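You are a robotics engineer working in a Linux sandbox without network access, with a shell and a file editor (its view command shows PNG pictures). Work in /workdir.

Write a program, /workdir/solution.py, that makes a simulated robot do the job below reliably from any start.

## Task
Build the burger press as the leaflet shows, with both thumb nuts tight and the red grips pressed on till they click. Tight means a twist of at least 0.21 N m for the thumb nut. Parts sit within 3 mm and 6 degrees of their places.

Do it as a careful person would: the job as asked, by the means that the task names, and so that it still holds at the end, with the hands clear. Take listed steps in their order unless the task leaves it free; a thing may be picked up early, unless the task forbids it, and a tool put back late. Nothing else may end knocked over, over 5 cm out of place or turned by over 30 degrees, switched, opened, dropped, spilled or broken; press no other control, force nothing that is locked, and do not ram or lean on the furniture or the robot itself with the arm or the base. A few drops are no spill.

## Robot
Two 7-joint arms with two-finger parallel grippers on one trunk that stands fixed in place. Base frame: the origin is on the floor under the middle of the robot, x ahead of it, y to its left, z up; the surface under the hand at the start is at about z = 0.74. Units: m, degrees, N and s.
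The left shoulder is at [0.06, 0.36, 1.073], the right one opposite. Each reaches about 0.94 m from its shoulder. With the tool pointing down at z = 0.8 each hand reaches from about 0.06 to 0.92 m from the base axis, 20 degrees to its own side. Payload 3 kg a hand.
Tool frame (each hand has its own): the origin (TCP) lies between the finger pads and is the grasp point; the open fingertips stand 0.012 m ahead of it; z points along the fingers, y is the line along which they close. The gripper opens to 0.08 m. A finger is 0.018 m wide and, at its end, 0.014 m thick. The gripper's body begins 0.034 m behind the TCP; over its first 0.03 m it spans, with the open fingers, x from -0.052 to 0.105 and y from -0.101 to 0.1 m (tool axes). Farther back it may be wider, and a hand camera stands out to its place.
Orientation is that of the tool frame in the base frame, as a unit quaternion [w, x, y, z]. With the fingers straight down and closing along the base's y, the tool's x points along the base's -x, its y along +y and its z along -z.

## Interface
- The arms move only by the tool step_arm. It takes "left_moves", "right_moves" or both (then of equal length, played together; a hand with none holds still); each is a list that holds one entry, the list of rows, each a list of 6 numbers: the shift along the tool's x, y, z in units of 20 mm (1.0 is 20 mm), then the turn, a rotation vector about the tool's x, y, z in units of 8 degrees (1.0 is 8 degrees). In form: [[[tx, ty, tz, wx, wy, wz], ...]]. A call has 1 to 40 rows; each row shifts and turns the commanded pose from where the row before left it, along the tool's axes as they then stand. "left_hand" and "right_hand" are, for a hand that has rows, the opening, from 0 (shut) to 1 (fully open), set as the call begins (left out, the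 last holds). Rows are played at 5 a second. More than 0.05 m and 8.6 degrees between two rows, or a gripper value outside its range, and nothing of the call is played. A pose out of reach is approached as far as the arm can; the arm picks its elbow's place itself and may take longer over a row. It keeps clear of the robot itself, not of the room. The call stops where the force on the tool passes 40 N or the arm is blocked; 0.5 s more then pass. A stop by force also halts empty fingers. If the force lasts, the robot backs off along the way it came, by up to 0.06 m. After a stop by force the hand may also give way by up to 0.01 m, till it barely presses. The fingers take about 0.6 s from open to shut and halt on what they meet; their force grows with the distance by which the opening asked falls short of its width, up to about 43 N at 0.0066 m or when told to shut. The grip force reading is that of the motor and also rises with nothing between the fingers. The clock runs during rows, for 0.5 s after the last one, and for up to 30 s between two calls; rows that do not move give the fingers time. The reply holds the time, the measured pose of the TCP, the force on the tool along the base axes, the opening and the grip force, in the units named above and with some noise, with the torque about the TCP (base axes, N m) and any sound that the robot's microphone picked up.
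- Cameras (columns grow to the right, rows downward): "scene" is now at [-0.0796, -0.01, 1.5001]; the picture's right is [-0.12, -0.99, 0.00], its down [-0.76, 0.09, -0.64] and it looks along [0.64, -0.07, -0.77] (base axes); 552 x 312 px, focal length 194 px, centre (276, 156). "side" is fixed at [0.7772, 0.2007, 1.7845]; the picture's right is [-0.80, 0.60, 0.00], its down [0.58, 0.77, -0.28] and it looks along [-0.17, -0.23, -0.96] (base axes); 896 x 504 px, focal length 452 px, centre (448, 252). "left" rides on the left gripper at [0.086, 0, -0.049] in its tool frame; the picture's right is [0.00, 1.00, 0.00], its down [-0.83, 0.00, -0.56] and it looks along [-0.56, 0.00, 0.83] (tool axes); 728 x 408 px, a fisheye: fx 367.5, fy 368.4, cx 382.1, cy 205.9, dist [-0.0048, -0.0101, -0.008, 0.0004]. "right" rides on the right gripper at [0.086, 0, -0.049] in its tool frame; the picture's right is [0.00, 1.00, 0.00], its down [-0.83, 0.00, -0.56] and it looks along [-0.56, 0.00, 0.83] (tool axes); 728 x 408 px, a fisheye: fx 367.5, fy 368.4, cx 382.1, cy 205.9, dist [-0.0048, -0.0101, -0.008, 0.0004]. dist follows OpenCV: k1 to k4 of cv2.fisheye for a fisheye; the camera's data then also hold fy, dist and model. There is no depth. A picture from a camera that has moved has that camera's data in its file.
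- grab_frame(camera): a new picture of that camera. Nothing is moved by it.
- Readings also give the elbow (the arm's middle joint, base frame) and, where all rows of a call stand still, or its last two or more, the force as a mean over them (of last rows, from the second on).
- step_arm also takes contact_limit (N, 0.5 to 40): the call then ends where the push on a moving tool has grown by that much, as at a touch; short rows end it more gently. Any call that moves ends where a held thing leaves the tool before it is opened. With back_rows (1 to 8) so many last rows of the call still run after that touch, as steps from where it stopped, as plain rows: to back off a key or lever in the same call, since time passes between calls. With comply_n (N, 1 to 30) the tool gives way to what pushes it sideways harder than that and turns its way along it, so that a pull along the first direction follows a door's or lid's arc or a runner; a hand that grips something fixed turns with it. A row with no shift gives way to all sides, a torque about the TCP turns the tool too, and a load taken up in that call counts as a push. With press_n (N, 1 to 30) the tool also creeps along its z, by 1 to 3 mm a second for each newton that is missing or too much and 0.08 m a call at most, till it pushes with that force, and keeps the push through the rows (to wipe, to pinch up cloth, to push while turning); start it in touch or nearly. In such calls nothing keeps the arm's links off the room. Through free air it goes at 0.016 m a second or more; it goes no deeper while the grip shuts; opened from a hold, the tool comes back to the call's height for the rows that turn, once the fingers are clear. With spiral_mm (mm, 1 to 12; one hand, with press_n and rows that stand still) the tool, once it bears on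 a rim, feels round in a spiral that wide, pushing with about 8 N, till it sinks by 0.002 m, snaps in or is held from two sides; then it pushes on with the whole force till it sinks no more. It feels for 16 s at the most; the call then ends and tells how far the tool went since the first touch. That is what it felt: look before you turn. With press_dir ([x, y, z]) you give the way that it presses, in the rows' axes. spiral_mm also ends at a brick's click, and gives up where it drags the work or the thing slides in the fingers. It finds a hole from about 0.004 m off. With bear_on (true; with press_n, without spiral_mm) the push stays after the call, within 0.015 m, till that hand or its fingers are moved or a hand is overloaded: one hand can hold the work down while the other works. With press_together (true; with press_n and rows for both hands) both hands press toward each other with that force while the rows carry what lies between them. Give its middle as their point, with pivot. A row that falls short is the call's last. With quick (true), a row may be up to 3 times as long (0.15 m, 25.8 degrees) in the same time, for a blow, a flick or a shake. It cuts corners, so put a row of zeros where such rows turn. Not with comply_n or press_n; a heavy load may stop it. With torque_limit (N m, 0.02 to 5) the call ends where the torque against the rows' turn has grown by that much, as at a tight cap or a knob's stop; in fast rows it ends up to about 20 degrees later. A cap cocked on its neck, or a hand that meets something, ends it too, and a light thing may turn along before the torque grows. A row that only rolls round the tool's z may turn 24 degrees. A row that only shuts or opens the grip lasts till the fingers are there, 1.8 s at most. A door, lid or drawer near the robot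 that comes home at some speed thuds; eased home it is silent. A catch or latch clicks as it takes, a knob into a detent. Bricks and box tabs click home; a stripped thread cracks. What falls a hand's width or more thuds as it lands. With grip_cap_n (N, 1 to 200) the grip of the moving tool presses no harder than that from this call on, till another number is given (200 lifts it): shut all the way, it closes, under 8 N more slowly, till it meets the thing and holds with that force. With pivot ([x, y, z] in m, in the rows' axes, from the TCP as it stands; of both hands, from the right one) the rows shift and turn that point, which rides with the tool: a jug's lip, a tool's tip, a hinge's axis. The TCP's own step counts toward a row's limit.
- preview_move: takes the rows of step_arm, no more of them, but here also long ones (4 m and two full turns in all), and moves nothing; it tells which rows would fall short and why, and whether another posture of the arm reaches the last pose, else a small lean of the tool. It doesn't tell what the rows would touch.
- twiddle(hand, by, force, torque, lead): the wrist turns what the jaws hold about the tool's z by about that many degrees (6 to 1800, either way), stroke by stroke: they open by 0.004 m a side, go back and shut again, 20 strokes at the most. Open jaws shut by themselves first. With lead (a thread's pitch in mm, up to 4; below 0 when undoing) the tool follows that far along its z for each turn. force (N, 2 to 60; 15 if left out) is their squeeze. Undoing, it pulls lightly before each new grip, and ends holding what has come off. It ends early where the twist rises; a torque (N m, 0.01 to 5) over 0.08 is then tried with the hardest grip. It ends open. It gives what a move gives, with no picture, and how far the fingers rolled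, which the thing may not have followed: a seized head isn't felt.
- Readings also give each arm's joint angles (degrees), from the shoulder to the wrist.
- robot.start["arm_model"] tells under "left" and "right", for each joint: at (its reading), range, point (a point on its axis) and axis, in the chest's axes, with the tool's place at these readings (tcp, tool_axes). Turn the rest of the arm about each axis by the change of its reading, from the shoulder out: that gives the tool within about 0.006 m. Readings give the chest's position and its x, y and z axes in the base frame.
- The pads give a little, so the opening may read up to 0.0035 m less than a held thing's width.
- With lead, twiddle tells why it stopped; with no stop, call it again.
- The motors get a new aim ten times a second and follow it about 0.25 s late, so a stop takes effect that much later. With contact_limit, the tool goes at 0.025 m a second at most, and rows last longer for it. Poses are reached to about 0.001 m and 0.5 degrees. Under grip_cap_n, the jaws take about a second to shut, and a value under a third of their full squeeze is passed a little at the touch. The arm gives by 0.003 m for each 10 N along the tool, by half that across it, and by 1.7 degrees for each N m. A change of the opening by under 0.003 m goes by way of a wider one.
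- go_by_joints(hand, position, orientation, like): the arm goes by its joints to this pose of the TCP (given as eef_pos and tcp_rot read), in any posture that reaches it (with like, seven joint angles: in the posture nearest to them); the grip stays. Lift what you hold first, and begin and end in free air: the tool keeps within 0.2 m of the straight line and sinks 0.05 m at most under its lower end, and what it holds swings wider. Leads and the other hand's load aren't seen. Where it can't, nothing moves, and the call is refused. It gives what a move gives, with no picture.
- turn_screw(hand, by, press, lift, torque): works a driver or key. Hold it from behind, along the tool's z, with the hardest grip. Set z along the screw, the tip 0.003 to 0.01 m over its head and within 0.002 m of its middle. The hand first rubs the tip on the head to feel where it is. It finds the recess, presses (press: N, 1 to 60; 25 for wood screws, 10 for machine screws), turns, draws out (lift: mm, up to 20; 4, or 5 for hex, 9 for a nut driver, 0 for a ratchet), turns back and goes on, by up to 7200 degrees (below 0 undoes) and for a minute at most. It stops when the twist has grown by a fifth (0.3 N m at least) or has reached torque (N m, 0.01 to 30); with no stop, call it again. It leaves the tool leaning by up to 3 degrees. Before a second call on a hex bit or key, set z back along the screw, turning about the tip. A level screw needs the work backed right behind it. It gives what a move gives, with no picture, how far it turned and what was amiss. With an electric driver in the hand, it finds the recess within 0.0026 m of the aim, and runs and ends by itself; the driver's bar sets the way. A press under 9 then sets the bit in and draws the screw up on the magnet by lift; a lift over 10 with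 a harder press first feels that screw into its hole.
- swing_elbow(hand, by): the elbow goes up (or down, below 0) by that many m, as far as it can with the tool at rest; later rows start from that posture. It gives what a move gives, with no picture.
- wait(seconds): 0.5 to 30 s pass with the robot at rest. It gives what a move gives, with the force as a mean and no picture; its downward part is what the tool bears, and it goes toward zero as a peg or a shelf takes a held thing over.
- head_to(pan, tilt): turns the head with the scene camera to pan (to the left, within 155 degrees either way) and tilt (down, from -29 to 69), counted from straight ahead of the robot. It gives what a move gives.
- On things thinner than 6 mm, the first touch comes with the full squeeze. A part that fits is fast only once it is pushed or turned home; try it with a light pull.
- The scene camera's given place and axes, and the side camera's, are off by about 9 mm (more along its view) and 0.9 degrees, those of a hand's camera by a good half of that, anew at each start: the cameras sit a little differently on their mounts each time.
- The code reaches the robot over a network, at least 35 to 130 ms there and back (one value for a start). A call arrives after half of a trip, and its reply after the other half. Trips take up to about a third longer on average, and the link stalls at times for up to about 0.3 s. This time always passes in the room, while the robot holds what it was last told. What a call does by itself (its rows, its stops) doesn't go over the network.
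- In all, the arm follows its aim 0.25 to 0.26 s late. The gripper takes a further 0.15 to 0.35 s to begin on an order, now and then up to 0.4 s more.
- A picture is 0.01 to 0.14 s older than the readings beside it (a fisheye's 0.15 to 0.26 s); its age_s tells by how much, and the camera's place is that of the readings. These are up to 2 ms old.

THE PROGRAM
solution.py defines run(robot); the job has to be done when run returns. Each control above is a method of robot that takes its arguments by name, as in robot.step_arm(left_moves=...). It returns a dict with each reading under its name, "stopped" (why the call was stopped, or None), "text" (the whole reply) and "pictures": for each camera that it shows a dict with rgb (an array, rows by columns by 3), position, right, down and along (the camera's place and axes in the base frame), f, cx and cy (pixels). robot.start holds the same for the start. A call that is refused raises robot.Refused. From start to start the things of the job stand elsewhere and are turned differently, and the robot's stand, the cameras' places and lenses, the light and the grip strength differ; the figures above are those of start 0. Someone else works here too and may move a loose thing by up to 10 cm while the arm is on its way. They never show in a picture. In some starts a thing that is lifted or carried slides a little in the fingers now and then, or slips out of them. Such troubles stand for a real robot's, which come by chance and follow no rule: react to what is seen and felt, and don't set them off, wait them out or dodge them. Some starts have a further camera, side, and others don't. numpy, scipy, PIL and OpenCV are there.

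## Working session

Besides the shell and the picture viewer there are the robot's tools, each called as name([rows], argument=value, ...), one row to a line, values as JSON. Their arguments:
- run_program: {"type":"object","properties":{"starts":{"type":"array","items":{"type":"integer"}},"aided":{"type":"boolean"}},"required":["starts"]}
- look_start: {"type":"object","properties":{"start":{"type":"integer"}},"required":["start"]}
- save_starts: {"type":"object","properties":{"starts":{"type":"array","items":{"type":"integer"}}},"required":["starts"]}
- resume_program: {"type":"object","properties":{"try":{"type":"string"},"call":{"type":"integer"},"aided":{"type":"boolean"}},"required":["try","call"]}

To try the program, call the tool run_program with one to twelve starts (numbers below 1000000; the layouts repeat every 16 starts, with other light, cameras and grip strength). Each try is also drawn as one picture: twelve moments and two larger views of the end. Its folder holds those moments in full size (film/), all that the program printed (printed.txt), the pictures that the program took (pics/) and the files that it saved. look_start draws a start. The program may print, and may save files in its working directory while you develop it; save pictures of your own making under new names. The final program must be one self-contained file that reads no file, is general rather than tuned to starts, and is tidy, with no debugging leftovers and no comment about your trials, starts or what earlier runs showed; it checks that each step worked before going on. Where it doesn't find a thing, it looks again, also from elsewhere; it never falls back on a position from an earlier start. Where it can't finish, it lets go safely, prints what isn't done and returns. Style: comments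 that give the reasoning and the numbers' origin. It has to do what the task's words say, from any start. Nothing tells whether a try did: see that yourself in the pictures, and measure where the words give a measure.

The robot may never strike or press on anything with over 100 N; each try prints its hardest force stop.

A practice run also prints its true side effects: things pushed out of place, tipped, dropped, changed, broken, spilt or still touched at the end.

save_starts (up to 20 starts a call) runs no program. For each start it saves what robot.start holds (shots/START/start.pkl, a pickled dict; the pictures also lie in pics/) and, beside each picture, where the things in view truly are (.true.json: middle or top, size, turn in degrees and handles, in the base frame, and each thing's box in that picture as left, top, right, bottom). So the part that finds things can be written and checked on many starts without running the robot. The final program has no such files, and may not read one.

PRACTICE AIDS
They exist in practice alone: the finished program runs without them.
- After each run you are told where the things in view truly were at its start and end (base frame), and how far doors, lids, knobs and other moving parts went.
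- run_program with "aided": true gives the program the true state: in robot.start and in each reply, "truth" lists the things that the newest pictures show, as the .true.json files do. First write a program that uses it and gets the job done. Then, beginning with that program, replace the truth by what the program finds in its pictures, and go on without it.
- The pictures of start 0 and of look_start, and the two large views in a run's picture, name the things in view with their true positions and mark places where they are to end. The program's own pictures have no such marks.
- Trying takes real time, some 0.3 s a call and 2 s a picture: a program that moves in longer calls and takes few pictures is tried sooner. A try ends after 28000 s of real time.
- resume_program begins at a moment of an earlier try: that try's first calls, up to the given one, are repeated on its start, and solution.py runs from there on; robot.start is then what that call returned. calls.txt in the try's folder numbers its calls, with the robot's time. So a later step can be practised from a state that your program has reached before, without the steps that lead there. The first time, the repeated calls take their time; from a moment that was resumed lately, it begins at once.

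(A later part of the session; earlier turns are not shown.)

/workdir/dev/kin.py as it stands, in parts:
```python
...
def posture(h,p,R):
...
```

run_program(starts=[16,17,18,19,20,21,22,23], aided=true)

```text
start 16: the program ran to its end; ended at 23 s after 27 calls; force stops 0; side effects: none; picture: runs/009_start16/film.png
truly, at the start (base frame, m): press base middle [0.506, -0.018, 0.813], turned -1.0 degrees; mould disc middle [0.426, 0.113, 0.746], turned -98.0 degrees; mould ring middle [0.532, 0.321, 0.77], turned 55.0 degrees; plunger middle [0.57, -0.239, 0.796], turned -115.0 degrees; mould disc middle [0.626, 0.132, 0.755], turned -7.0 degrees; mould ring middle [0.644, 0.26, 0.77], turned -77.0 degrees; plunger middle [0.502, -0.379, 0.796], turned -135.0 degrees; mould disc middle [0.726, 0.146, 0.755], turned 87.0 degrees; mould ring middle [0.756, 0.245, 0.77], turned -73.0 degrees; plunger middle [0.603, -0.133, 0.796], turned -149.0 degrees; bridge bar middle [0.763, -0.078, 0.756], turned -89.0 degrees; spacer tube middle [0.698, 0.003, 0.785], turned 8.0 degrees; spacer tube middle [0.505, -0.237, 0.785], turned 146.0 degrees; palm grip middle [0.673, -0.459, 0.766], turned 163.0 degrees; palm grip middle [0.748, -0.433, 0.766], turned -2.0 degrees; palm grip middle [0.69, -0.096, 0.766], turned 75.0 degrees
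truly, at the end (base frame, m): press base middle [0.506, -0.018, 0.813], turned -1.0 degrees; mould disc middle [0.426, 0.113, 0.746], turned -98.0 degrees; mould ring middle [0.532, 0.321, 0.77], turned 55.0 degrees; plunger middle [0.57, -0.239, 0.796], turned -115.0 degrees; mould disc middle [0.626, 0.132, 0.755], turned -7.0 degrees; mould ring middle [0.644, 0.26, 0.77], turned -77.0 degrees; plunger middle [0.502, -0.379, 0.796], turned -135.0 degrees; mould disc middle [0.726, 0.146, 0.755], turned 87.0 degrees; mould ring middle [0.756, 0.245, 0.77], turned -73.0 degrees; plunger middle [0.603, -0.133, 0.796], turned -149.0 degrees; bridge bar middle [0.763, -0.078, 0.756], turned -89.0 degrees; spacer tube middle [0.698, 0.003, 0.785], turned 8.0 degrees; spacer tube middle [0.505, -0.237, 0.785], turned 146.0 degrees; palm grip middle [0.673, -0.459, 0.766], turned 163.0 degrees; palm grip middle [0.748, -0.433, 0.766], turned -2.0 degrees; palm grip middle [0.69, -0.096, 0.766], turned 75.0 degrees

start 17: the program ran to its end; ended at 24 s after 27 calls; force stops 0; side effects: none; picture: runs/009_start17/film.png
truly, at the start (base frame, m): press base middle [0.588, -0.17, 0.815], turned -90.0 degrees; mould disc middle [0.563, 0.03, 0.755], turned -90.0 degrees; mould ring middle [0.467, 0.063, 0.76], turned 32.0 degrees; plunger middle [0.471, -0.341, 0.787], turned -154.0 degrees; mould disc middle [0.653, 0.033, 0.755], turned -90.0 degrees; mould ring middle [0.625, 0.201, 0.77], turned 118.0 degrees; plunger middle [0.479, -0.483, 0.791], turned -78.0 degrees; mould disc middle [0.515, 0.186, 0.755], turned -162.0 degrees; mould ring middle [0.752, 0.134, 0.77], turned -90.0 degrees; plunger middle [0.644, -0.406, 0.796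], turned 159.0 degrees; bridge bar middle [0.768, -0.17, 0.756], turned -89.0 degrees; spacer tube middle [0.78, 0.21, 0.785], turned -162.0 degrees; spacer tube middle [0.725, 0.062, 0.785], turned -170.0 degrees; palm grip middle [0.403, -0.543, 0.757], turned 29.0 degrees; palm grip middle [0.66, -0.563, 0.766], turned 4.0 degrees; palm grip middle [0.768, -0.451, 0.766], turned -173.0 degrees
truly, at the end (base frame, m): press base middle [0.588, -0.17, 0.815], turned -90.0 degrees; mould disc middle [0.563, 0.03, 0.755], turned -90.0 degrees; mould ring middle [0.467, 0.063, 0.76], turned 32.0 degrees; plunger middle [0.471, -0.341, 0.787], turned -154.0 degrees; mould disc middle [0.653, 0.033, 0.755], turned -90.0 degrees; mould ring middle [0.625, 0.201, 0.77], turned 118.0 degrees; plunger middle [0.479, -0.483, 0.791], turned -78.0 degrees; mould disc middle [0.515, 0.186, 0.755], turned -162.0 degrees; mould ring middle [0.752, 0.134, 0.77], turned -90.0 degrees; plunger middle [0.644, -0.406, 0.796], turned 159.0 degrees; bridge bar middle [0.768, -0.17, 0.756], turned -89.0 degrees; spacer tube middle [0.78, 0.21, 0.785], turned -162.0 degrees; spacer tube middle [0.725, 0.062, 0.785], turned -170.0 degrees; palm grip middle [0.403, -0.543, 0.757], turned 29.0 degrees; palm grip middle [0.66, -0.563, 0.766], turned 4.0 degrees; palm grip middle [0.768, -0.451, 0.766], turned -173.0 degrees

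start 18: the program ran to its end; ended at 25 s after 27 calls; force stops 0; side effects: none; picture: runs/009_start18/film.png
truly, at the start (base frame, m): press base middle [0.638, -0.27, 0.815], turned -90.0 degrees; mould disc middle [0.742, -0.148, 0.755], turned 36.0 degrees; mould ring middle [0.679, -0.048, 0.77], turned -140.0 degrees; plunger middle [0.516, -0.576, 0.787], turned -22.0 degrees; mould disc middle [0.54, 0.008, 0.752], turned 170.0 degrees; mould ring middle [0.701, 0.093, 0.77], turned 71.0 degrees; plunger middle [0.758, -0.586, 0.796], turned -132.0 degrees; mould disc middle [0.805, -0.004, 0.755], turned 93.0 degrees; mould ring middle [0.799, 0.095, 0.77], turned 141.0 degrees; plunger middle [0.675, -0.562, 0.796], turned 160.0 degrees; bridge bar middle [0.818, -0.27, 0.756], turned -89.0 degrees; spacer tube middle [0.729, -0.32, 0.785], turned -131.0 degrees; spacer tube middle [0.512, -0.166, 0.749], turned -91.0 degrees; palm grip middle [0.771, -0.667, 0.766], turned -136.0 degrees; palm grip middle [0.846, -0.568, 0.766], turned -138.0 degrees; palm grip middle [0.517, -0.44, 0.756], turned 74.0 degrees
truly, at the end (base frame, m): press base middle [0.638, -0.27, 0.815], turned -90.0 degrees; mould disc middle [0.742, -0.148, 0.755], turned 36.0 degrees; mould ring middle [0.679, -0.048, 0.77], turned -140.0 degrees; plunger middle [0.516, -0.576, 0.787], turned -22.0 degrees; mould disc middle [0.54, 0.008, 0.752], turned 170.0 degrees; mould ring middle [0.701, 0.093, 0.77], turned 71.0 degrees; plunger middle [0.758, -0.586, 0.796], turned -132.0 degrees; mould disc middle [0.805, -0.004, 0.755], turned 93.0 degrees; mould ring middle [0.799, 0.095, 0.77], turned 141.0 degrees; plunger middle [0.675, -0.562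, 0.796], turned 160.0 degrees; bridge bar middle [0.818, -0.27, 0.756], turned -89.0 degrees; spacer tube middle [0.729, -0.32, 0.785], turned -131.0 degrees; spacer tube middle [0.512, -0.166, 0.749], turned -91.0 degrees; palm grip middle [0.771, -0.667, 0.766], turned -136.0 degrees; palm grip middle [0.846, -0.568, 0.766], turned -138.0 degrees; palm grip middle [0.517, -0.44, 0.756], turned 74.0 degrees

start 19: the program ran to its end; ended at 24 s after 27 calls; force stops 0; side effects: none; picture: runs/009_start19/film.png
truly, at the start (base frame, m): press base middle [0.528, -0.213, 0.812], turned 113.0 degrees; mould disc middle [0.594, 0.036, 0.755], turned 25.0 degrees; mould ring middle [0.539, 0.148, 0.767], turned -116.0 degrees; plunger middle [0.562, -0.553, 0.796], turned -21.0 degrees; mould disc middle [0.71, 0.008, 0.755], turned 11.0 degrees; mould ring middle [0.67, 0.163, 0.77], turned 47.0 degrees; plunger middle [0.652, -0.543, 0.796], turned -76.0 degrees; mould disc middle [0.795, 0.038, 0.755], turned -90.0 degrees; mould ring middle [0.794, 0.174, 0.77], turned -85.0 degrees; plunger middle [0.737, -0.069, 0.796], turned -3.0 degrees; bridge bar middle [0.758, -0.292, 0.756], turned -104.0 degrees; spacer tube middle [0.723, -0.122, 0.785], turned 81.0 degrees; spacer tube middle [0.887, -0.237, 0.775], turned -160.0 degrees; palm grip middle [0.452, -0.42, 0.757], turned 76.0 degrees; palm grip middle [0.726, -0.554, 0.766], turned -115.0 degrees; palm grip middle [0.632, -0.41, 0.766], turned 135.0 degrees
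truly, at the end (base frame, m): press base middle [0.528, -0.213, 0.812], turned 113.0 degrees; mould disc middle [0.594, 0.036, 0.755], turned 25.0 degrees; mould ring middle [0.539, 0.148, 0.767], turned -116.0 degrees; plunger middle [0.562, -0.553, 0.796], turned -21.0 degrees; mould disc middle [0.71, 0.008, 0.755], turned 11.0 degrees; mould ring middle [0.67, 0.163, 0.77], turned 47.0 degrees; plunger middle [0.652, -0.543, 0.796], turned -76.0 degrees; mould disc middle [0.795, 0.038, 0.755], turned -90.0 degrees; mould ring middle [0.794, 0.174, 0.77], turned -85.0 degrees; plunger middle [0.737, -0.069, 0.796], turned -3.0 degrees; bridge bar middle [0.758, -0.292, 0.756], turned -104.0 degrees; spacer tube middle [0.723, -0.122, 0.785], turned 81.0 degrees; spacer tube middle [0.887, -0.237, 0.775], turned -160.0 degrees; palm grip middle [0.452, -0.42, 0.757], turned 76.0 degrees; palm grip middle [0.726, -0.554, 0.766], turned -115.0 degrees; palm grip middle [0.632, -0.41, 0.766], turned 135.0 degrees

start 20: the program ran to its end; ended at 24 s after 27 calls; force stops 0; side effects: none; picture: runs/009_start20/film.png
truly, at the start (base frame, m): press base middle [0.514, -0.176, 0.811], turned 149.0 degrees; mould disc middle [0.585, 0.023, 0.755], turned -149.0 degrees; mould ring middle [0.608, 0.114, 0.77], turned 28.0 degrees; plunger middle [0.847, -0.491, 0.796], turned -96.0 degrees; mould disc middle [0.701, 0.051, 0.755], turned 170.0 degrees; mould ring middle [0.71, 0.137, 0.77], turned -90.0 degrees; plunger middle [0.677, -0.398, 0.796], turned -123.0 degrees; mould disc middle [0.803, 0.204, 0.755], turned -118.0 degrees; mould ring middle [0.793, 0.106, 0.77], turned -4.0 degrees; plunger middle [0.828, -0.396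, 0.796], turned -40.0 degrees; bridge bar middle [0.818, -0.17, 0.756], turned -89.0 degrees; spacer tube middle [0.626, 0.28, 0.749], turned 7.0 degrees; spacer tube middle [0.709, -0.136, 0.785], turned -47.0 degrees; palm grip middle [0.602, -0.564, 0.766], turned 125.0 degrees; palm grip middle [0.709, -0.538, 0.766], turned 159.0 degrees; palm grip middle [0.624, -0.503, 0.766], turned -69.0 degrees
truly, at the end (base frame, m): press base middle [0.514, -0.176, 0.811], turned 149.0 degrees; mould disc middle [0.585, 0.023, 0.755], turned -149.0 degrees; mould ring middle [0.608, 0.114, 0.77], turned 28.0 degrees; plunger middle [0.847, -0.491, 0.796], turned -96.0 degrees; mould disc middle [0.701, 0.051, 0.755], turned 170.0 degrees; mould ring middle [0.71, 0.137, 0.77], turned -90.0 degrees; plunger middle [0.677, -0.398, 0.796], turned -123.0 degrees; mould disc middle [0.803, 0.204, 0.755], turned -118.0 degrees; mould ring middle [0.793, 0.106, 0.77], turned -4.0 degrees; plunger middle [0.828, -0.396, 0.796], turned -40.0 degrees; bridge bar middle [0.818, -0.17, 0.756], turned -89.0 degrees; spacer tube middle [0.626, 0.28, 0.749], turned 7.0 degrees; spacer tube middle [0.709, -0.136, 0.785], turned -47.0 degrees; palm grip middle [0.602, -0.564, 0.766], turned 125.0 degrees; palm grip middle [0.709, -0.538, 0.766], turned 159.0 degrees; palm grip middle [0.624, -0.503, 0.766], turned -69.0 degrees

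start 21: the program ran to its end; ended at 23 s after 27 calls; force stops 0; side effects: none; picture: runs/009_start21/film.png
truly, at the start (base frame, m): press base middle [0.588, -0.17, 0.815], turned -90.0 degrees; mould disc middle [0.414, -0.014, 0.746], turned -177.0 degrees; mould ring middle [0.575, 0.195, 0.77], turned 146.0 degrees; plunger middle [0.479, -0.398, 0.791], turned -67.0 degrees; mould disc middle [0.623, 0.036, 0.755], turned -171.0 degrees; mould ring middle [0.662, 0.195, 0.77], turned -96.0 degrees; plunger middle [0.766, -0.482, 0.796], turned -50.0 degrees; mould disc middle [0.724, 0.048, 0.755], turned 102.0 degrees; mould ring middle [0.77, 0.182, 0.77], turned -41.0 degrees; plunger middle [0.774, -0.356, 0.796], turned -178.0 degrees; bridge bar middle [0.768, -0.17, 0.756], turned -89.0 degrees; spacer tube middle [0.489, 0.008, 0.775], turned 55.0 degrees; spacer tube middle [0.7, -0.285, 0.785], turned -120.0 degrees; palm grip middle [0.618, -0.511, 0.766], turned -22.0 degrees; palm grip middle [0.668, -0.45, 0.766], turned 125.0 degrees; palm grip middle [0.755, -0.56, 0.766], turned -169.0 degrees
truly, at the end (base frame, m): press base middle [0.588, -0.17, 0.815], turned -90.0 degrees; mould disc middle [0.414, -0.014, 0.746], turned -177.0 degrees; mould ring middle [0.575, 0.195, 0.77], turned 146.0 degrees; plunger middle [0.479, -0.398, 0.791], turned -67.0 degrees; mould disc middle [0.623, 0.036, 0.755], turned -171.0 degrees; mould ring middle [0.662, 0.195, 0.77], turned -96.0 degrees; plunger middle [0.766, -0.482, 0.796], turned -50.0 degrees; mould disc middle [0.724, 0.048, 0.755], turned 102.0 degrees; mould ring middle [0.77, 0.182, 0.77], turned -41.0 degrees; plunger middle [0.774, -0.356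, 0.796], turned -178.0 degrees; bridge bar middle [0.768, -0.17, 0.756], turned -89.0 degrees; spacer tube middle [0.489, 0.008, 0.775], turned 55.0 degrees; spacer tube middle [0.7, -0.285, 0.785], turned -120.0 degrees; palm grip middle [0.618, -0.511, 0.766], turned -22.0 degrees; palm grip middle [0.668, -0.45, 0.766], turned 125.0 degrees; palm grip middle [0.755, -0.56, 0.766], turned -169.0 degrees

start 22: the program ran to its end; ended at 26 s after 27 calls; force stops 0; side effects: none; picture: runs/009_start22/film.png
truly, at the start (base frame, m): press base middle [0.588, -0.22, 0.815], turned -90.0 degrees; mould disc middle [0.67, 0.15, 0.755], turned -150.0 degrees; mould ring middle [0.477, -0.159, 0.765], turned -30.0 degrees; plunger middle [0.693, -0.602, 0.796], turned -74.0 degrees; mould disc middle [0.427, -0.246, 0.746], turned 92.0 degrees; mould ring middle [0.579, 0.169, 0.77], turned -54.0 degrees; plunger middle [0.518, -0.595, 0.796], turned 24.0 degrees; mould disc middle [0.484, 0.01, 0.751], turned 68.0 degrees; mould ring middle [0.77, 0.095, 0.77], turned 115.0 degrees; plunger middle [0.823, -0.482, 0.792], turned -71.0 degrees; bridge bar middle [0.768, -0.22, 0.756], turned -89.0 degrees; spacer tube middle [0.767, -0.038, 0.785], turned -150.0 degrees; spacer tube middle [0.594, 0.085, 0.785], turned 104.0 degrees; palm grip middle [0.475, -0.397, 0.756], turned -137.0 degrees; palm grip middle [0.486, -0.518, 0.756], turned -130.0 degrees; palm grip middle [0.581, -0.487, 0.766], turned -47.0 degrees
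truly, at the end (base frame, m): press base middle [0.588, -0.22, 0.815], turned -90.0 degrees; mould disc middle [0.67, 0.15, 0.755], turned -150.0 degrees; mould ring middle [0.477, -0.159, 0.765], turned -30.0 degrees; plunger middle [0.693, -0.602, 0.796], turned -74.0 degrees; mould disc middle [0.427, -0.246, 0.746], turned 92.0 degrees; mould ring middle [0.579, 0.169, 0.77], turned -54.0 degrees; plunger middle [0.518, -0.595, 0.796], turned 24.0 degrees; mould disc middle [0.484, 0.01, 0.751], turned 68.0 degrees; mould ring middle [0.77, 0.095, 0.77], turned 115.0 degrees; plunger middle [0.823, -0.482, 0.792], turned -71.0 degrees; bridge bar middle [0.768, -0.22, 0.756], turned -89.0 degrees; spacer tube middle [0.767, -0.038, 0.785], turned -150.0 degrees; spacer tube middle [0.594, 0.085, 0.785], turned 104.0 degrees; palm grip middle [0.475, -0.397, 0.756], turned -137.0 degrees; palm grip middle [0.486, -0.518, 0.756], turned -130.0 degrees; palm grip middle [0.581, -0.487, 0.766], turned -47.0 degrees

start 23: the program ran to its end; ended at 26 s after 27 calls; force stops 0; side effects: none; picture: runs/009_start23/film.png
truly, at the start (base frame, m): press base middle [0.638, -0.12, 0.815], turned -90.0 degrees; mould disc middle [0.492, -0.039, 0.746], turned -91.0 degrees; mould ring middle [0.61, 0.245, 0.77], turned 25.0 degrees; plunger middle [0.575, -0.351, 0.796], turned 14.0 degrees; mould disc middle [0.703, 0.083, 0.755], turned -90.0 degrees; mould ring middle [0.714, 0.207, 0.77], turned -175.0 degrees; plunger middle [0.691, -0.354, 0.796], turned 27.0 degrees; mould disc middle [0.793, 0.086, 0.755], turned -90.0 degrees; mould ring middle [0.812, 0.247, 0.77], turned -176.0 degrees; plunger middle [0.876, -0.319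, 0.792], turned -98.0 degrees; bridge bar middle [0.818, -0.12, 0.756], turned -89.0 degrees; spacer tube middle [0.867, -0.25, 0.775], turned 160.0 degrees; spacer tube middle [0.517, -0.196, 0.775], turned 98.0 degrees; palm grip middle [0.636, -0.452, 0.766], turned 44.0 degrees; palm grip middle [0.738, -0.486, 0.766], turned -176.0 degrees; palm grip middle [0.557, -0.482, 0.766], turned -94.0 degrees
truly, at the end (base frame, m): press base middle [0.638, -0.12, 0.815], turned -90.0 degrees; mould disc middle [0.492, -0.039, 0.746], turned -91.0 degrees; mould ring middle [0.61, 0.245, 0.77], turned 25.0 degrees; plunger middle [0.575, -0.351, 0.796], turned 14.0 degrees; mould disc middle [0.703, 0.083, 0.755], turned -90.0 degrees; mould ring middle [0.714, 0.207, 0.77], turned -175.0 degrees; plunger middle [0.691, -0.354, 0.796], turned 27.0 degrees; mould disc middle [0.793, 0.086, 0.755], turned -90.0 degrees; mould ring middle [0.812, 0.247, 0.77], turned -176.0 degrees; plunger middle [0.876, -0.319, 0.792], turned -98.0 degrees; bridge bar middle [0.818, -0.12, 0.756], turned -89.0 degrees; spacer tube middle [0.867, -0.25, 0.775], turned 160.0 degrees; spacer tube middle [0.517, -0.196, 0.775], turned 98.0 degrees; palm grip middle [0.636, -0.452, 0.766], turned 44.0 degrees; palm grip middle [0.738, -0.486, 0.766], turned -176.0 degrees; palm grip middle [0.557, -0.482, 0.766], turned -94.0 degrees
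```

run_program(starts=[24,25,26,27,28,29,30,31], aided=true)

```text
start 24: the program ran to its end; ended at 26 s after 27 calls; force stops 0; side effects: none; picture: runs/010_start24/film.png
truly, at the start (base frame, m): press base middle [0.588, -0.27, 0.815], turned -90.0 degrees; mould disc middle [0.563, -0.07, 0.755], turned -90.0 degrees; mould ring middle [0.473, -0.066, 0.76], turned -120.0 degrees; plunger middle [0.756, -0.649, 0.796], turned -25.0 degrees; mould disc middle [0.655, -0.044, 0.755], turned 71.0 degrees; mould ring middle [0.772, 0.112, 0.77], turned -117.0 degrees; plunger middle [0.527, -0.652, 0.796], turned -86.0 degrees; mould disc middle [0.739, 0.023, 0.755], turned 107.0 degrees; mould ring middle [0.594, 0.144, 0.767], turned -66.0 degrees; plunger middle [0.652, -0.504, 0.796], turned 44.0 degrees; bridge bar middle [0.795, -0.257, 0.756], turned -88.0 degrees; spacer tube middle [0.68, -0.249, 0.785], turned -112.0 degrees; spacer tube middle [0.551, 0.009, 0.785], turned -153.0 degrees; palm grip middle [0.844, -0.495, 0.76], turned 83.0 degrees; palm grip middle [0.557, -0.573, 0.766], turned 39.0 degrees; palm grip middle [0.761, -0.57, 0.766], turned 151.0 degrees
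truly, at the end (base frame, m): press base middle [0.588, -0.27, 0.815], turned -90.0 degrees; mould disc middle [0.563, -0.07, 0.755], turned -90.0 degrees; mould ring middle [0.473, -0.066, 0.76], turned -120.0 degrees; plunger middle [0.756, -0.649, 0.796], turned -25.0 degrees; mould disc middle [0.655, -0.044, 0.755], turned 71.0 degrees; mould ring middle [0.772, 0.112, 0.77], turned -117.0 degrees; plunger middle [0.527, -0.652, 0.796], turned -86.0 degrees; mould disc middle [0.739, 0.023, 0.755], turned 107.0 degrees; mould ring middle [0.594, 0.144, 0.767], turned -66.0 degrees; plunger middle [0.652, -0.504, 0.796], turned 44.0 degrees; bridge bar middle [0.795, -0.257, 0.756], turned -88.0 degrees; spacer tube middle [0.68, -0.249, 0.785], turned -112.0 degrees; spacer tube middle [0.551, 0.009, 0.785], turned -153.0 degrees; palm grip middle [0.844, -0.495, 0.76], turned 83.0 degrees; palm grip middle [0.557, -0.573, 0.766], turned 39.0 degrees; palm grip middle [0.761, -0.57, 0.766], turned 151.0 degrees

start 25: the program ran to its end; ended at 23 s after 27 calls; force stops 0; side effects: none; picture: runs/010_start25/film.png
truly, at the start (base frame, m): press base middle [0.588, 0.03, 0.815], turned -90.0 degrees; mould disc middle [0.701, 0.145, 0.755], turned 36.0 degrees; mould ring middle [0.473, 0.236, 0.76], turned 118.0 degrees; plunger middle [0.475, -0.014, 0.791], turned 122.0 degrees; mould disc middle [0.591, 0.25, 0.755], turned -34.0 degrees; mould ring middle [0.66, 0.379, 0.77], turned 176.0 degrees; plunger middle [0.64, -0.359, 0.796], turned 83.0 degrees; mould disc middle [0.743, 0.236, 0.755], turned -90.0 degrees; mould ring middle [0.674, 0.225, 0.77], turned -89.0 degrees; plunger middle [0.641, -0.271, 0.796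], turned -79.0 degrees; bridge bar middle [0.785, 0.047, 0.756], turned 93.0 degrees; spacer tube middle [0.515, 0.401, 0.785], turned 146.0 degrees; spacer tube middle [0.661, -0.2, 0.785], turned 109.0 degrees; palm grip middle [0.726, -0.211, 0.766], turned 147.0 degrees; palm grip middle [0.654, -0.151, 0.766], turned -18.0 degrees; palm grip middle [0.553, -0.186, 0.766], turned 22.0 degrees
truly, at the end (base frame, m): press base middle [0.588, 0.03, 0.815], turned -90.0 degrees; mould disc middle [0.701, 0.145, 0.755], turned 36.0 degrees; mould ring middle [0.473, 0.236, 0.76], turned 118.0 degrees; plunger middle [0.475, -0.014, 0.791], turned 122.0 degrees; mould disc middle [0.591, 0.25, 0.755], turned -34.0 degrees; mould ring middle [0.66, 0.379, 0.77], turned 176.0 degrees; plunger middle [0.64, -0.359, 0.796], turned 83.0 degrees; mould disc middle [0.743, 0.236, 0.755], turned -90.0 degrees; mould ring middle [0.674, 0.225, 0.77], turned -89.0 degrees; plunger middle [0.641, -0.271, 0.796], turned -79.0 degrees; bridge bar middle [0.785, 0.047, 0.756], turned 93.0 degrees; spacer tube middle [0.515, 0.401, 0.785], turned 146.0 degrees; spacer tube middle [0.661, -0.2, 0.785], turned 109.0 degrees; palm grip middle [0.726, -0.211, 0.766], turned 147.0 degrees; palm grip middle [0.654, -0.151, 0.766], turned -18.0 degrees; palm grip middle [0.553, -0.186, 0.766], turned 22.0 degrees

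start 26: the program ran to its end; ended at 24 s after 27 calls; force stops 0; side effects: none; picture: runs/010_start26/film.png
truly, at the start (base frame, m): press base middle [0.638, -0.07, 0.815], turned -90.0 degrees; mould disc middle [0.551, 0.141, 0.755], turned -135.0 degrees; mould ring middle [0.618, 0.24, 0.77], turned -90.0 degrees; plunger middle [0.619, -0.442, 0.796], turned 14.0 degrees; mould disc middle [0.716, 0.124, 0.755], turned -146.0 degrees; mould ring middle [0.613, 0.32, 0.77], turned 82.0 degrees; plunger middle [0.526, -0.093, 0.791], turned -104.0 degrees; mould disc middle [0.793, 0.136, 0.755], turned -90.0 degrees; mould ring middle [0.717, 0.215, 0.77], turned 159.0 degrees; plunger middle [0.829, -0.333, 0.796], turned 72.0 degrees; bridge bar middle [0.818, -0.07, 0.756], turned -89.0 degrees; spacer tube middle [0.88, -0.214, 0.775], turned 74.0 degrees; spacer tube middle [0.839, 0.226, 0.785], turned -30.0 degrees; palm grip middle [0.838, -0.437, 0.766], turned 111.0 degrees; palm grip middle [0.695, -0.32, 0.766], turned 160.0 degrees; palm grip middle [0.734, -0.442, 0.766], turned -92.0 degrees
truly, at the end (base frame, m): press base middle [0.638, -0.07, 0.815], turned -90.0 degrees; mould disc middle [0.551, 0.141, 0.755], turned -135.0 degrees; mould ring middle [0.618, 0.24, 0.77], turned -90.0 degrees; plunger middle [0.619, -0.442, 0.796], turned 14.0 degrees; mould disc middle [0.716, 0.124, 0.755], turned -146.0 degrees; mould ring middle [0.613, 0.32, 0.77], turned 82.0 degrees; plunger middle [0.526, -0.093, 0.791], turned -104.0 degrees; mould disc middle [0.793, 0.136, 0.755], turned -90.0 degrees; mould ring middle [0.717, 0.215, 0.77], turned 159.0 degrees; plunger middle [0.829, -0.333, 0.796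], turned 72.0 degrees; bridge bar middle [0.818, -0.07, 0.756], turned -89.0 degrees; spacer tube middle [0.88, -0.214, 0.775], turned 74.0 degrees; spacer tube middle [0.839, 0.226, 0.785], turned -30.0 degrees; palm grip middle [0.838, -0.437, 0.766], turned 111.0 degrees; palm grip middle [0.695, -0.32, 0.766], turned 160.0 degrees; palm grip middle [0.734, -0.442, 0.766], turned -92.0 degrees

start 27: the program ran to its end; ended at 23 s after 27 calls; force stops 0; side effects: none; picture: runs/010_start27/film.png
truly, at the start (base frame, m): press base middle [0.514, -0.116, 0.811], turned -138.0 degrees; mould disc middle [0.576, 0.218, 0.755], turned -96.0 degrees; mould ring middle [0.522, 0.14, 0.76], turned -166.0 degrees; plunger middle [0.529, -0.378, 0.792], turned 176.0 degrees; mould disc middle [0.756, -0.095, 0.755], turned -80.0 degrees; mould ring middle [0.687, 0.238, 0.77], turned 87.0 degrees; plunger middle [0.711, -0.221, 0.796], turned -75.0 degrees; mould disc middle [0.633, 0.096, 0.755], turned 95.0 degrees; mould ring middle [0.802, 0.184, 0.77], turned -90.0 degrees; plunger middle [0.847, -0.463, 0.796], turned -171.0 degrees; bridge bar middle [0.818, -0.12, 0.756], turned -89.0 degrees; spacer tube middle [0.838, 0.267, 0.785], turned 139.0 degrees; spacer tube middle [0.819, 0.065, 0.785], turned 110.0 degrees; palm grip middle [0.828, -0.383, 0.766], turned -107.0 degrees; palm grip middle [0.516, -0.3, 0.756], turned -97.0 degrees; palm grip middle [0.737, -0.396, 0.766], turned -18.0 degrees
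truly, at the end (base frame, m): press base middle [0.514, -0.116, 0.811], turned -138.0 degrees; mould disc middle [0.576, 0.218, 0.755], turned -96.0 degrees; mould ring middle [0.522, 0.14, 0.76], turned -166.0 degrees; plunger middle [0.529, -0.378, 0.792], turned 176.0 degrees; mould disc middle [0.756, -0.095, 0.755], turned -80.0 degrees; mould ring middle [0.687, 0.238, 0.77], turned 87.0 degrees; plunger middle [0.711, -0.221, 0.796], turned -75.0 degrees; mould disc middle [0.633, 0.096, 0.755], turned 95.0 degrees; mould ring middle [0.802, 0.184, 0.77], turned -90.0 degrees; plunger middle [0.847, -0.463, 0.796], turned -171.0 degrees; bridge bar middle [0.818, -0.12, 0.756], turned -89.0 degrees; spacer tube middle [0.838, 0.267, 0.785], turned 139.0 degrees; spacer tube middle [0.819, 0.065, 0.785], turned 110.0 degrees; palm grip middle [0.828, -0.383, 0.766], turned -107.0 degrees; palm grip middle [0.516, -0.3, 0.756], turned -97.0 degrees; palm grip middle [0.737, -0.396, 0.766], turned -18.0 degrees

start 28: the program ran to its end; ended at 25 s after 27 calls; force stops 0; side effects: none; picture: runs/010_start28/film.png
truly, at the start (base frame, m): press base middle [0.688, -0.07, 0.815], turned -90.0 degrees; mould disc middle [0.53, -0.123, 0.746], turned -171.0 degrees; mould ring middle [0.793, 0.045, 0.77], turned -51.0 degrees; plunger middle [0.614, -0.445, 0.796], turned -123.0 degrees; mould disc middle [0.529, 0.012, 0.746], turned 80.0 degrees; mould ring middle [0.568, 0.154, 0.76], turned -136.0 degrees; plunger middle [0.68, -0.268, 0.796], turned -62.0 degrees; mould disc middle [0.691, 0.132, 0.755], turned 61.0 degrees; mould ring middle [0.822, 0.296, 0.77], turned 47.0 degrees; plunger middle [0.864, -0.362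, 0.796], turned 93.0 degrees; bridge bar middle [0.868, -0.07, 0.756], turned -89.0 degrees; spacer tube middle [0.821, -0.183, 0.785], turned -59.0 degrees; spacer tube middle [0.805, -0.142, 0.785], turned 150.0 degrees; palm grip middle [0.573, -0.333, 0.756], turned 151.0 degrees; palm grip middle [0.733, -0.456, 0.766], turned 94.0 degrees; palm grip middle [0.739, -0.382, 0.766], turned -180.0 degrees
truly, at the end (base frame, m): press base middle [0.688, -0.07, 0.815], turned -90.0 degrees; mould disc middle [0.53, -0.123, 0.746], turned -171.0 degrees; mould ring middle [0.793, 0.045, 0.77], turned -51.0 degrees; plunger middle [0.614, -0.445, 0.796], turned -123.0 degrees; mould disc middle [0.529, 0.012, 0.746], turned 80.0 degrees; mould ring middle [0.568, 0.154, 0.76], turned -136.0 degrees; plunger middle [0.68, -0.268, 0.796], turned -62.0 degrees; mould disc middle [0.691, 0.132, 0.755], turned 61.0 degrees; mould ring middle [0.822, 0.296, 0.77], turned 47.0 degrees; plunger middle [0.864, -0.362, 0.796], turned 93.0 degrees; bridge bar middle [0.868, -0.07, 0.756], turned -89.0 degrees; spacer tube middle [0.821, -0.183, 0.785], turned -59.0 degrees; spacer tube middle [0.805, -0.142, 0.785], turned 150.0 degrees; palm grip middle [0.573, -0.333, 0.756], turned 151.0 degrees; palm grip middle [0.733, -0.456, 0.766], turned 94.0 degrees; palm grip middle [0.739, -0.382, 0.766], turned -180.0 degrees

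start 29: the program ran to its end; ended at 23 s after 27 calls; force stops 0; side effects: none; picture: runs/010_start29/film.png
truly, at the start (base frame, m): press base middle [0.588, -0.12, 0.815], turned -90.0 degrees; mould disc middle [0.403, 0.004, 0.746], turned 128.0 degrees; mould ring middle [0.775, 0.252, 0.77], turned -82.0 degrees; plunger middle [0.562, -0.36, 0.796], turned -179.0 degrees; mould disc middle [0.631, 0.075, 0.755], turned -31.0 degrees; mould ring middle [0.66, 0.263, 0.77], turned 180.0 degrees; plunger middle [0.48, -0.128, 0.792], turned -1.0 degrees; mould disc middle [0.518, 0.271, 0.755], turned -69.0 degrees; mould ring middle [0.545, 0.105, 0.77], turned 103.0 degrees; plunger middle [0.476, -0.419, 0.787], turned -162.0 degrees; bridge bar middle [0.768, -0.12, 0.756], turned -89.0 degrees; spacer tube middle [0.741, 0.121, 0.785], turned 55.0 degrees; spacer tube middle [0.668, -0.085, 0.785], turned -162.0 degrees; palm grip middle [0.574, -0.488, 0.766], turned 133.0 degrees; palm grip middle [0.783, -0.466, 0.766], turned 101.0 degrees; palm grip middle [0.645, -0.479, 0.766], turned 118.0 degrees
truly, at the end (base frame, m): press base middle [0.588, -0.12, 0.815], turned -90.0 degrees; mould disc middle [0.403, 0.004, 0.746], turned 128.0 degrees; mould ring middle [0.775, 0.252, 0.77], turned -82.0 degrees; plunger middle [0.562, -0.36, 0.796], turned -179.0 degrees; mould disc middle [0.631, 0.075, 0.755], turned -31.0 degrees; mould ring middle [0.66, 0.263, 0.77], turned 180.0 degrees; plunger middle [0.48, -0.128, 0.792], turned -1.0 degrees; mould disc middle [0.518, 0.271, 0.755], turned -69.0 degrees; mould ring middle [0.545, 0.105, 0.77], turned 103.0 degrees; plunger middle [0.476, -0.419, 0.787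], turned -162.0 degrees; bridge bar middle [0.768, -0.12, 0.756], turned -89.0 degrees; spacer tube middle [0.741, 0.121, 0.785], turned 55.0 degrees; spacer tube middle [0.668, -0.085, 0.785], turned -162.0 degrees; palm grip middle [0.574, -0.488, 0.766], turned 133.0 degrees; palm grip middle [0.783, -0.466, 0.766], turned 101.0 degrees; palm grip middle [0.645, -0.479, 0.766], turned 118.0 degrees

start 30: the program ran to its end; ended at 25 s after 27 calls; force stops 0; side effects: none; picture: runs/010_start30/film.png
truly, at the start (base frame, m): press base middle [0.53, -0.18, 0.815], turned -64.0 degrees; mould disc middle [0.648, 0.084, 0.755], turned 142.0 degrees; mould ring middle [0.568, 0.14, 0.77], turned -90.0 degrees; plunger middle [0.563, -0.375, 0.796], turned -90.0 degrees; mould disc middle [0.486, 0.08, 0.752], turned -162.0 degrees; mould ring middle [0.596, 0.223, 0.77], turned -163.0 degrees; plunger middle [0.567, -0.507, 0.796], turned -64.0 degrees; mould disc middle [0.743, 0.036, 0.755], turned -90.0 degrees; mould ring middle [0.783, 0.203, 0.77], turned 0.0 degrees; plunger middle [0.829, -0.455, 0.791], turned 82.0 degrees; bridge bar middle [0.768, -0.17, 0.756], turned -89.0 degrees; spacer tube middle [0.513, 0.017, 0.785], turned -83.0 degrees; spacer tube middle [0.701, -0.078, 0.785], turned 8.0 degrees; palm grip middle [0.468, -0.445, 0.756], turned -132.0 degrees; palm grip middle [0.826, -0.388, 0.756], turned -30.0 degrees; palm grip middle [0.691, -0.2, 0.766], turned -148.0 degrees
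truly, at the end (base frame, m): press base middle [0.53, -0.18, 0.815], turned -64.0 degrees; mould disc middle [0.648, 0.084, 0.755], turned 142.0 degrees; mould ring middle [0.568, 0.14, 0.77], turned -90.0 degrees; plunger middle [0.563, -0.375, 0.796], turned -90.0 degrees; mould disc middle [0.486, 0.08, 0.752], turned -162.0 degrees; mould ring middle [0.596, 0.223, 0.77], turned -163.0 degrees; plunger middle [0.567, -0.507, 0.796], turned -64.0 degrees; mould disc middle [0.743, 0.036, 0.755], turned -90.0 degrees; mould ring middle [0.783, 0.203, 0.77], turned 0.0 degrees; plunger middle [0.829, -0.455, 0.791], turned 82.0 degrees; bridge bar middle [0.768, -0.17, 0.756], turned -89.0 degrees; spacer tube middle [0.513, 0.017, 0.785], turned -83.0 degrees; spacer tube middle [0.701, -0.078, 0.785], turned 8.0 degrees; palm grip middle [0.468, -0.445, 0.756], turned -132.0 degrees; palm grip middle [0.826, -0.388, 0.756], turned -30.0 degrees; palm grip middle [0.691, -0.2, 0.766], turned -148.0 degrees

start 31: the program ran to its end; ended at 24 s after 27 calls; force stops 0; side effects: none; picture: runs/010_start31/film.png
truly, at the start (base frame, m): press base middle [0.588, 0.03, 0.815], turned -90.0 degrees; mould disc middle [0.534, 0.282, 0.755], turned -1.0 degrees; mould ring middle [0.532, 0.389, 0.77], turned -5.0 degrees; plunger middle [0.563, -0.175, 0.796], turned -90.0 degrees; mould disc middle [0.642, 0.262, 0.755], turned -35.0 degrees; mould ring middle [0.692, 0.081, 0.77], turned -159.0 degrees; plunger middle [0.475, -0.054, 0.791], turned 35.0 degrees; mould disc middle [0.768, 0.276, 0.755], turned -81.0 degrees; mould ring middle [0.473, 0.171, 0.76], turned -23.0 degrees; plunger middle [0.765, -0.171, 0.796],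 turned -157.0 degrees; bridge bar middle [0.768, 0.03, 0.756], turned -89.0 degrees; spacer tube middle [0.482, 0.243, 0.775], turned -86.0 degrees; spacer tube middle [0.638, -0.216, 0.785], turned -149.0 degrees; palm grip middle [0.581, -0.319, 0.766], turned -145.0 degrees; palm grip middle [0.785, -0.289, 0.766], turned 2.0 degrees; palm grip middle [0.664, -0.278, 0.766], turned 111.0 degrees
truly, at the end (base frame, m): press base middle [0.588, 0.03, 0.815], turned -90.0 degrees; mould disc middle [0.534, 0.282, 0.755], turned -1.0 degrees; mould ring middle [0.532, 0.389, 0.77], turned -5.0 degrees; plunger middle [0.563, -0.175, 0.796], turned -90.0 degrees; mould disc middle [0.642, 0.262, 0.755], turned -35.0 degrees; mould ring middle [0.692, 0.081, 0.77], turned -159.0 degrees; plunger middle [0.475, -0.054, 0.791], turned 35.0 degrees; mould disc middle [0.768, 0.276, 0.755], turned -81.0 degrees; mould ring middle [0.473, 0.171, 0.76], turned -23.0 degrees; plunger middle [0.765, -0.171, 0.796], turned -157.0 degrees; bridge bar middle [0.768, 0.03, 0.756], turned -89.0 degrees; spacer tube middle [0.482, 0.243, 0.775], turned -86.0 degrees; spacer tube middle [0.638, -0.216, 0.785], turned -149.0 degrees; palm grip middle [0.581, -0.319, 0.766], turned -145.0 degrees; palm grip middle [0.785, -0.289, 0.766], turned 2.0 degrees; palm grip middle [0.664, -0.278, 0.766], turned 111.0 degrees
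```

```bash
cd /workdir; cat runs/009_start17/log.txt | cut -c1-420; ls runs/009_start17
```

```text
0 left 1.8 None [ 0.3 -0.8  0.1] [ 0.39 62.75 12.65] [6.5, -18.1, 6.7, 141.2, 3.9, 62.9, 10.8]
0 right 1.8 None [ 0.7 -1.   0.2] [ 0.41 62.39 19.69] [12.2, -15.1, 8.2, 138.3, 4.9, 62.5, 17.6]
1 left 4.7 None [ 0.3 -0.5 -0.6] [ 0.54 67.72 33.79] [18.4, 12.0, 20.2, 111.0, 3.8, 67.3, 36.8]
1 right 4.7 None [-0.5 -2.6  0.6] [  0.45  65.46 -16.65] [-5.4, -4.3, -13.6, 130.2, -5.3, 65.7, -16.2]
2 left 7.5 None [0.3 0.4 0.2] [ 0.66 93.2   4.53] [6.8, 35.7, 11.2, 73.7, -3.8, 93.2, 7.9]
2 right 7.5 None [ 0.3  1.8 -2.1] [ 0.64 90.61 -2.9 ] [7.9, 31.0, -1.1, 80.8, -0.6, 90.2, -3.0]
3 left 10.6 None [ 0.1 -1.4 -0.5] [  0.51  55.67 -63.27] [-6.9, 8.6, 16.6, 117.9, -7.5, 55.8, -61.2]
3 right 10.6 None [0.2 0.1 1.1] [  0.51  54.1  -83.03] [-9.7, 8.6, -1.4, 117.6, -4.9, 54.2, -83.2]
4 left 13.7 None [ 0.8 -0.9  1. ] [   0.56   46.41 -101.05] [1.3, 21.3, 19.9, 102.8, -39.8, 49.9, -96.5]
4 right 13.7 None [ 0.1  0.5 -0.2] [   0.54   33.42 -125.35] [-8.2, 17.6, 2.9, 109.9, -28.7, 33.5, -124.4]
5 left 16.5 None [-0.5  0.1  0.1] [   0.48   56.91 -142.24] [-15.6, 4.6, 26.3, 123.6, 1.9, 56.6, -140.6]
5 right 16.5 None [-2.  -0.4 -1.4] [   0.58   43.84 -109.45] [11.4, 23.5, 11.3, 99.7, -35.6, 46.0, -106.1]
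6 left 19.4 None [ 1.3 -0.8  0.5] [  0.66  81.83 -49.56] [29.4, 41.3, 22.9, 72.9, -33.5, 85.9, -42.9]
6 right 19.4 None [-0.5 -1.2  0.8] [   0.41   48.6  -128.49] [-10.0, -5.2, 1.9, 137.0, 1.3, 48.7, -129.1]
0.84 [ 0.7   57.196  0.   ] {'stopped': None, 'text': 'every row is in reach', 'every row is in reach': ''}
0.85 [ 0.709 60.899  0.   ] {'stopped': None, 'text': 'every row is in reach', 'every row is in reach': ''}
0.855 [ 0.714 63.485  0.   ] {'stopped': None, 'text': 'every row is in reach', 'every row is in reach': ''}
0.86 [ 0.719 69.034  0.   ] {'stopped': None, 'text': 'every row is in reach', 'every row is in reach': ''}
0.865 [ 0.724 69.764  0.   ] {'stopped': None, 'text': 'right hand would fall short: row 2 (row 2: the arm is stretched; short by 0.006 m and 0.0 degrees; no clear posture reaches the last pose from here; it does with the tool turned by [0.0, -30.0, 0.0] degrees about the base axes)', 'right hand would fall short': 'row 2 (row 2: the arm is stretched; short by 0.006 m and 0.0 degrees; no clear posture reaches the las
calls.txt
film
film.png
log.txt
pics
printed.txt
s0_left.pkl
s0_right.pkl
s1_left.pkl
s1_right.pkl
s2_left.pkl
s2_right.pkl
s3_left.pkl
s3_right.pkl
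s4_left.pkl
s4_right.pkl
s5_left.pkl
s5_right.pkl
s6_left.pkl
s6_right.pkl
solution.py
truth.json
```

```bash
cd /workdir
cat > dev/m3.py <<'E'
import sys,pickle
from PIL import Image
out=sys.argv[1]; cols=int(sys.argv[2]); sc=float(sys.argv[3]); fs=sys.argv[4:]
ims=[(Image.fromarray(pickle.load(open(f,'rb'))['rgb']) if f.endswith('pkl') else Image.open(f)).rotate(180) for f in fs]
ims=[i.resize((int(i.width*sc),int(i.height*sc)),Image.LANCZOS) for i in ims]
w,h=ims[0].size
W=Image.new('RGB',(w*cols,h*((len(ims)+cols-1)//cols)))
for i,im in enumerate(ims): W.paste(im,((i%cols)*w,(i//cols)*h))
W.save(out)
E
python3 dev/m3.py view/a.png 3 0.9 runs/009_start20/s?_*.pkl; python3 -c "
import json; t=json.load(open('runs/009_start20/truth.json')); print(type(t)); print(t[:3] if isinstance(t,list) else t)" | cut -c1-1500; du -sh runs; df -h . | tail -1
```

```text
<class 'list'>
[{'name': 'press base', 'centre': [0.514, -0.176, 0.811], 'size': [0.29, 0.1, 0.131], 'yaw': 149.0, 'tilt': 2, 'foot_top_z': [0.739, 0.883]}, {'name': 'mould disc', 'centre': [0.585, 0.023, 0.755], 'size': [0.053, 0.053, 0.011], 'yaw': -149.0, 'tilt': 0, 'foot_top_z': [0.75, 0.761]}, {'name': 'mould ring', 'centre': [0.608, 0.114, 0.77], 'size': [0.059, 0.059, 0.04], 'yaw': 28.0, 'tilt': 0, 'foot_top_z': [0.75, 0.79]}]
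661M	runs
/dev/vda        252G  2.1G   80G   3% /
```

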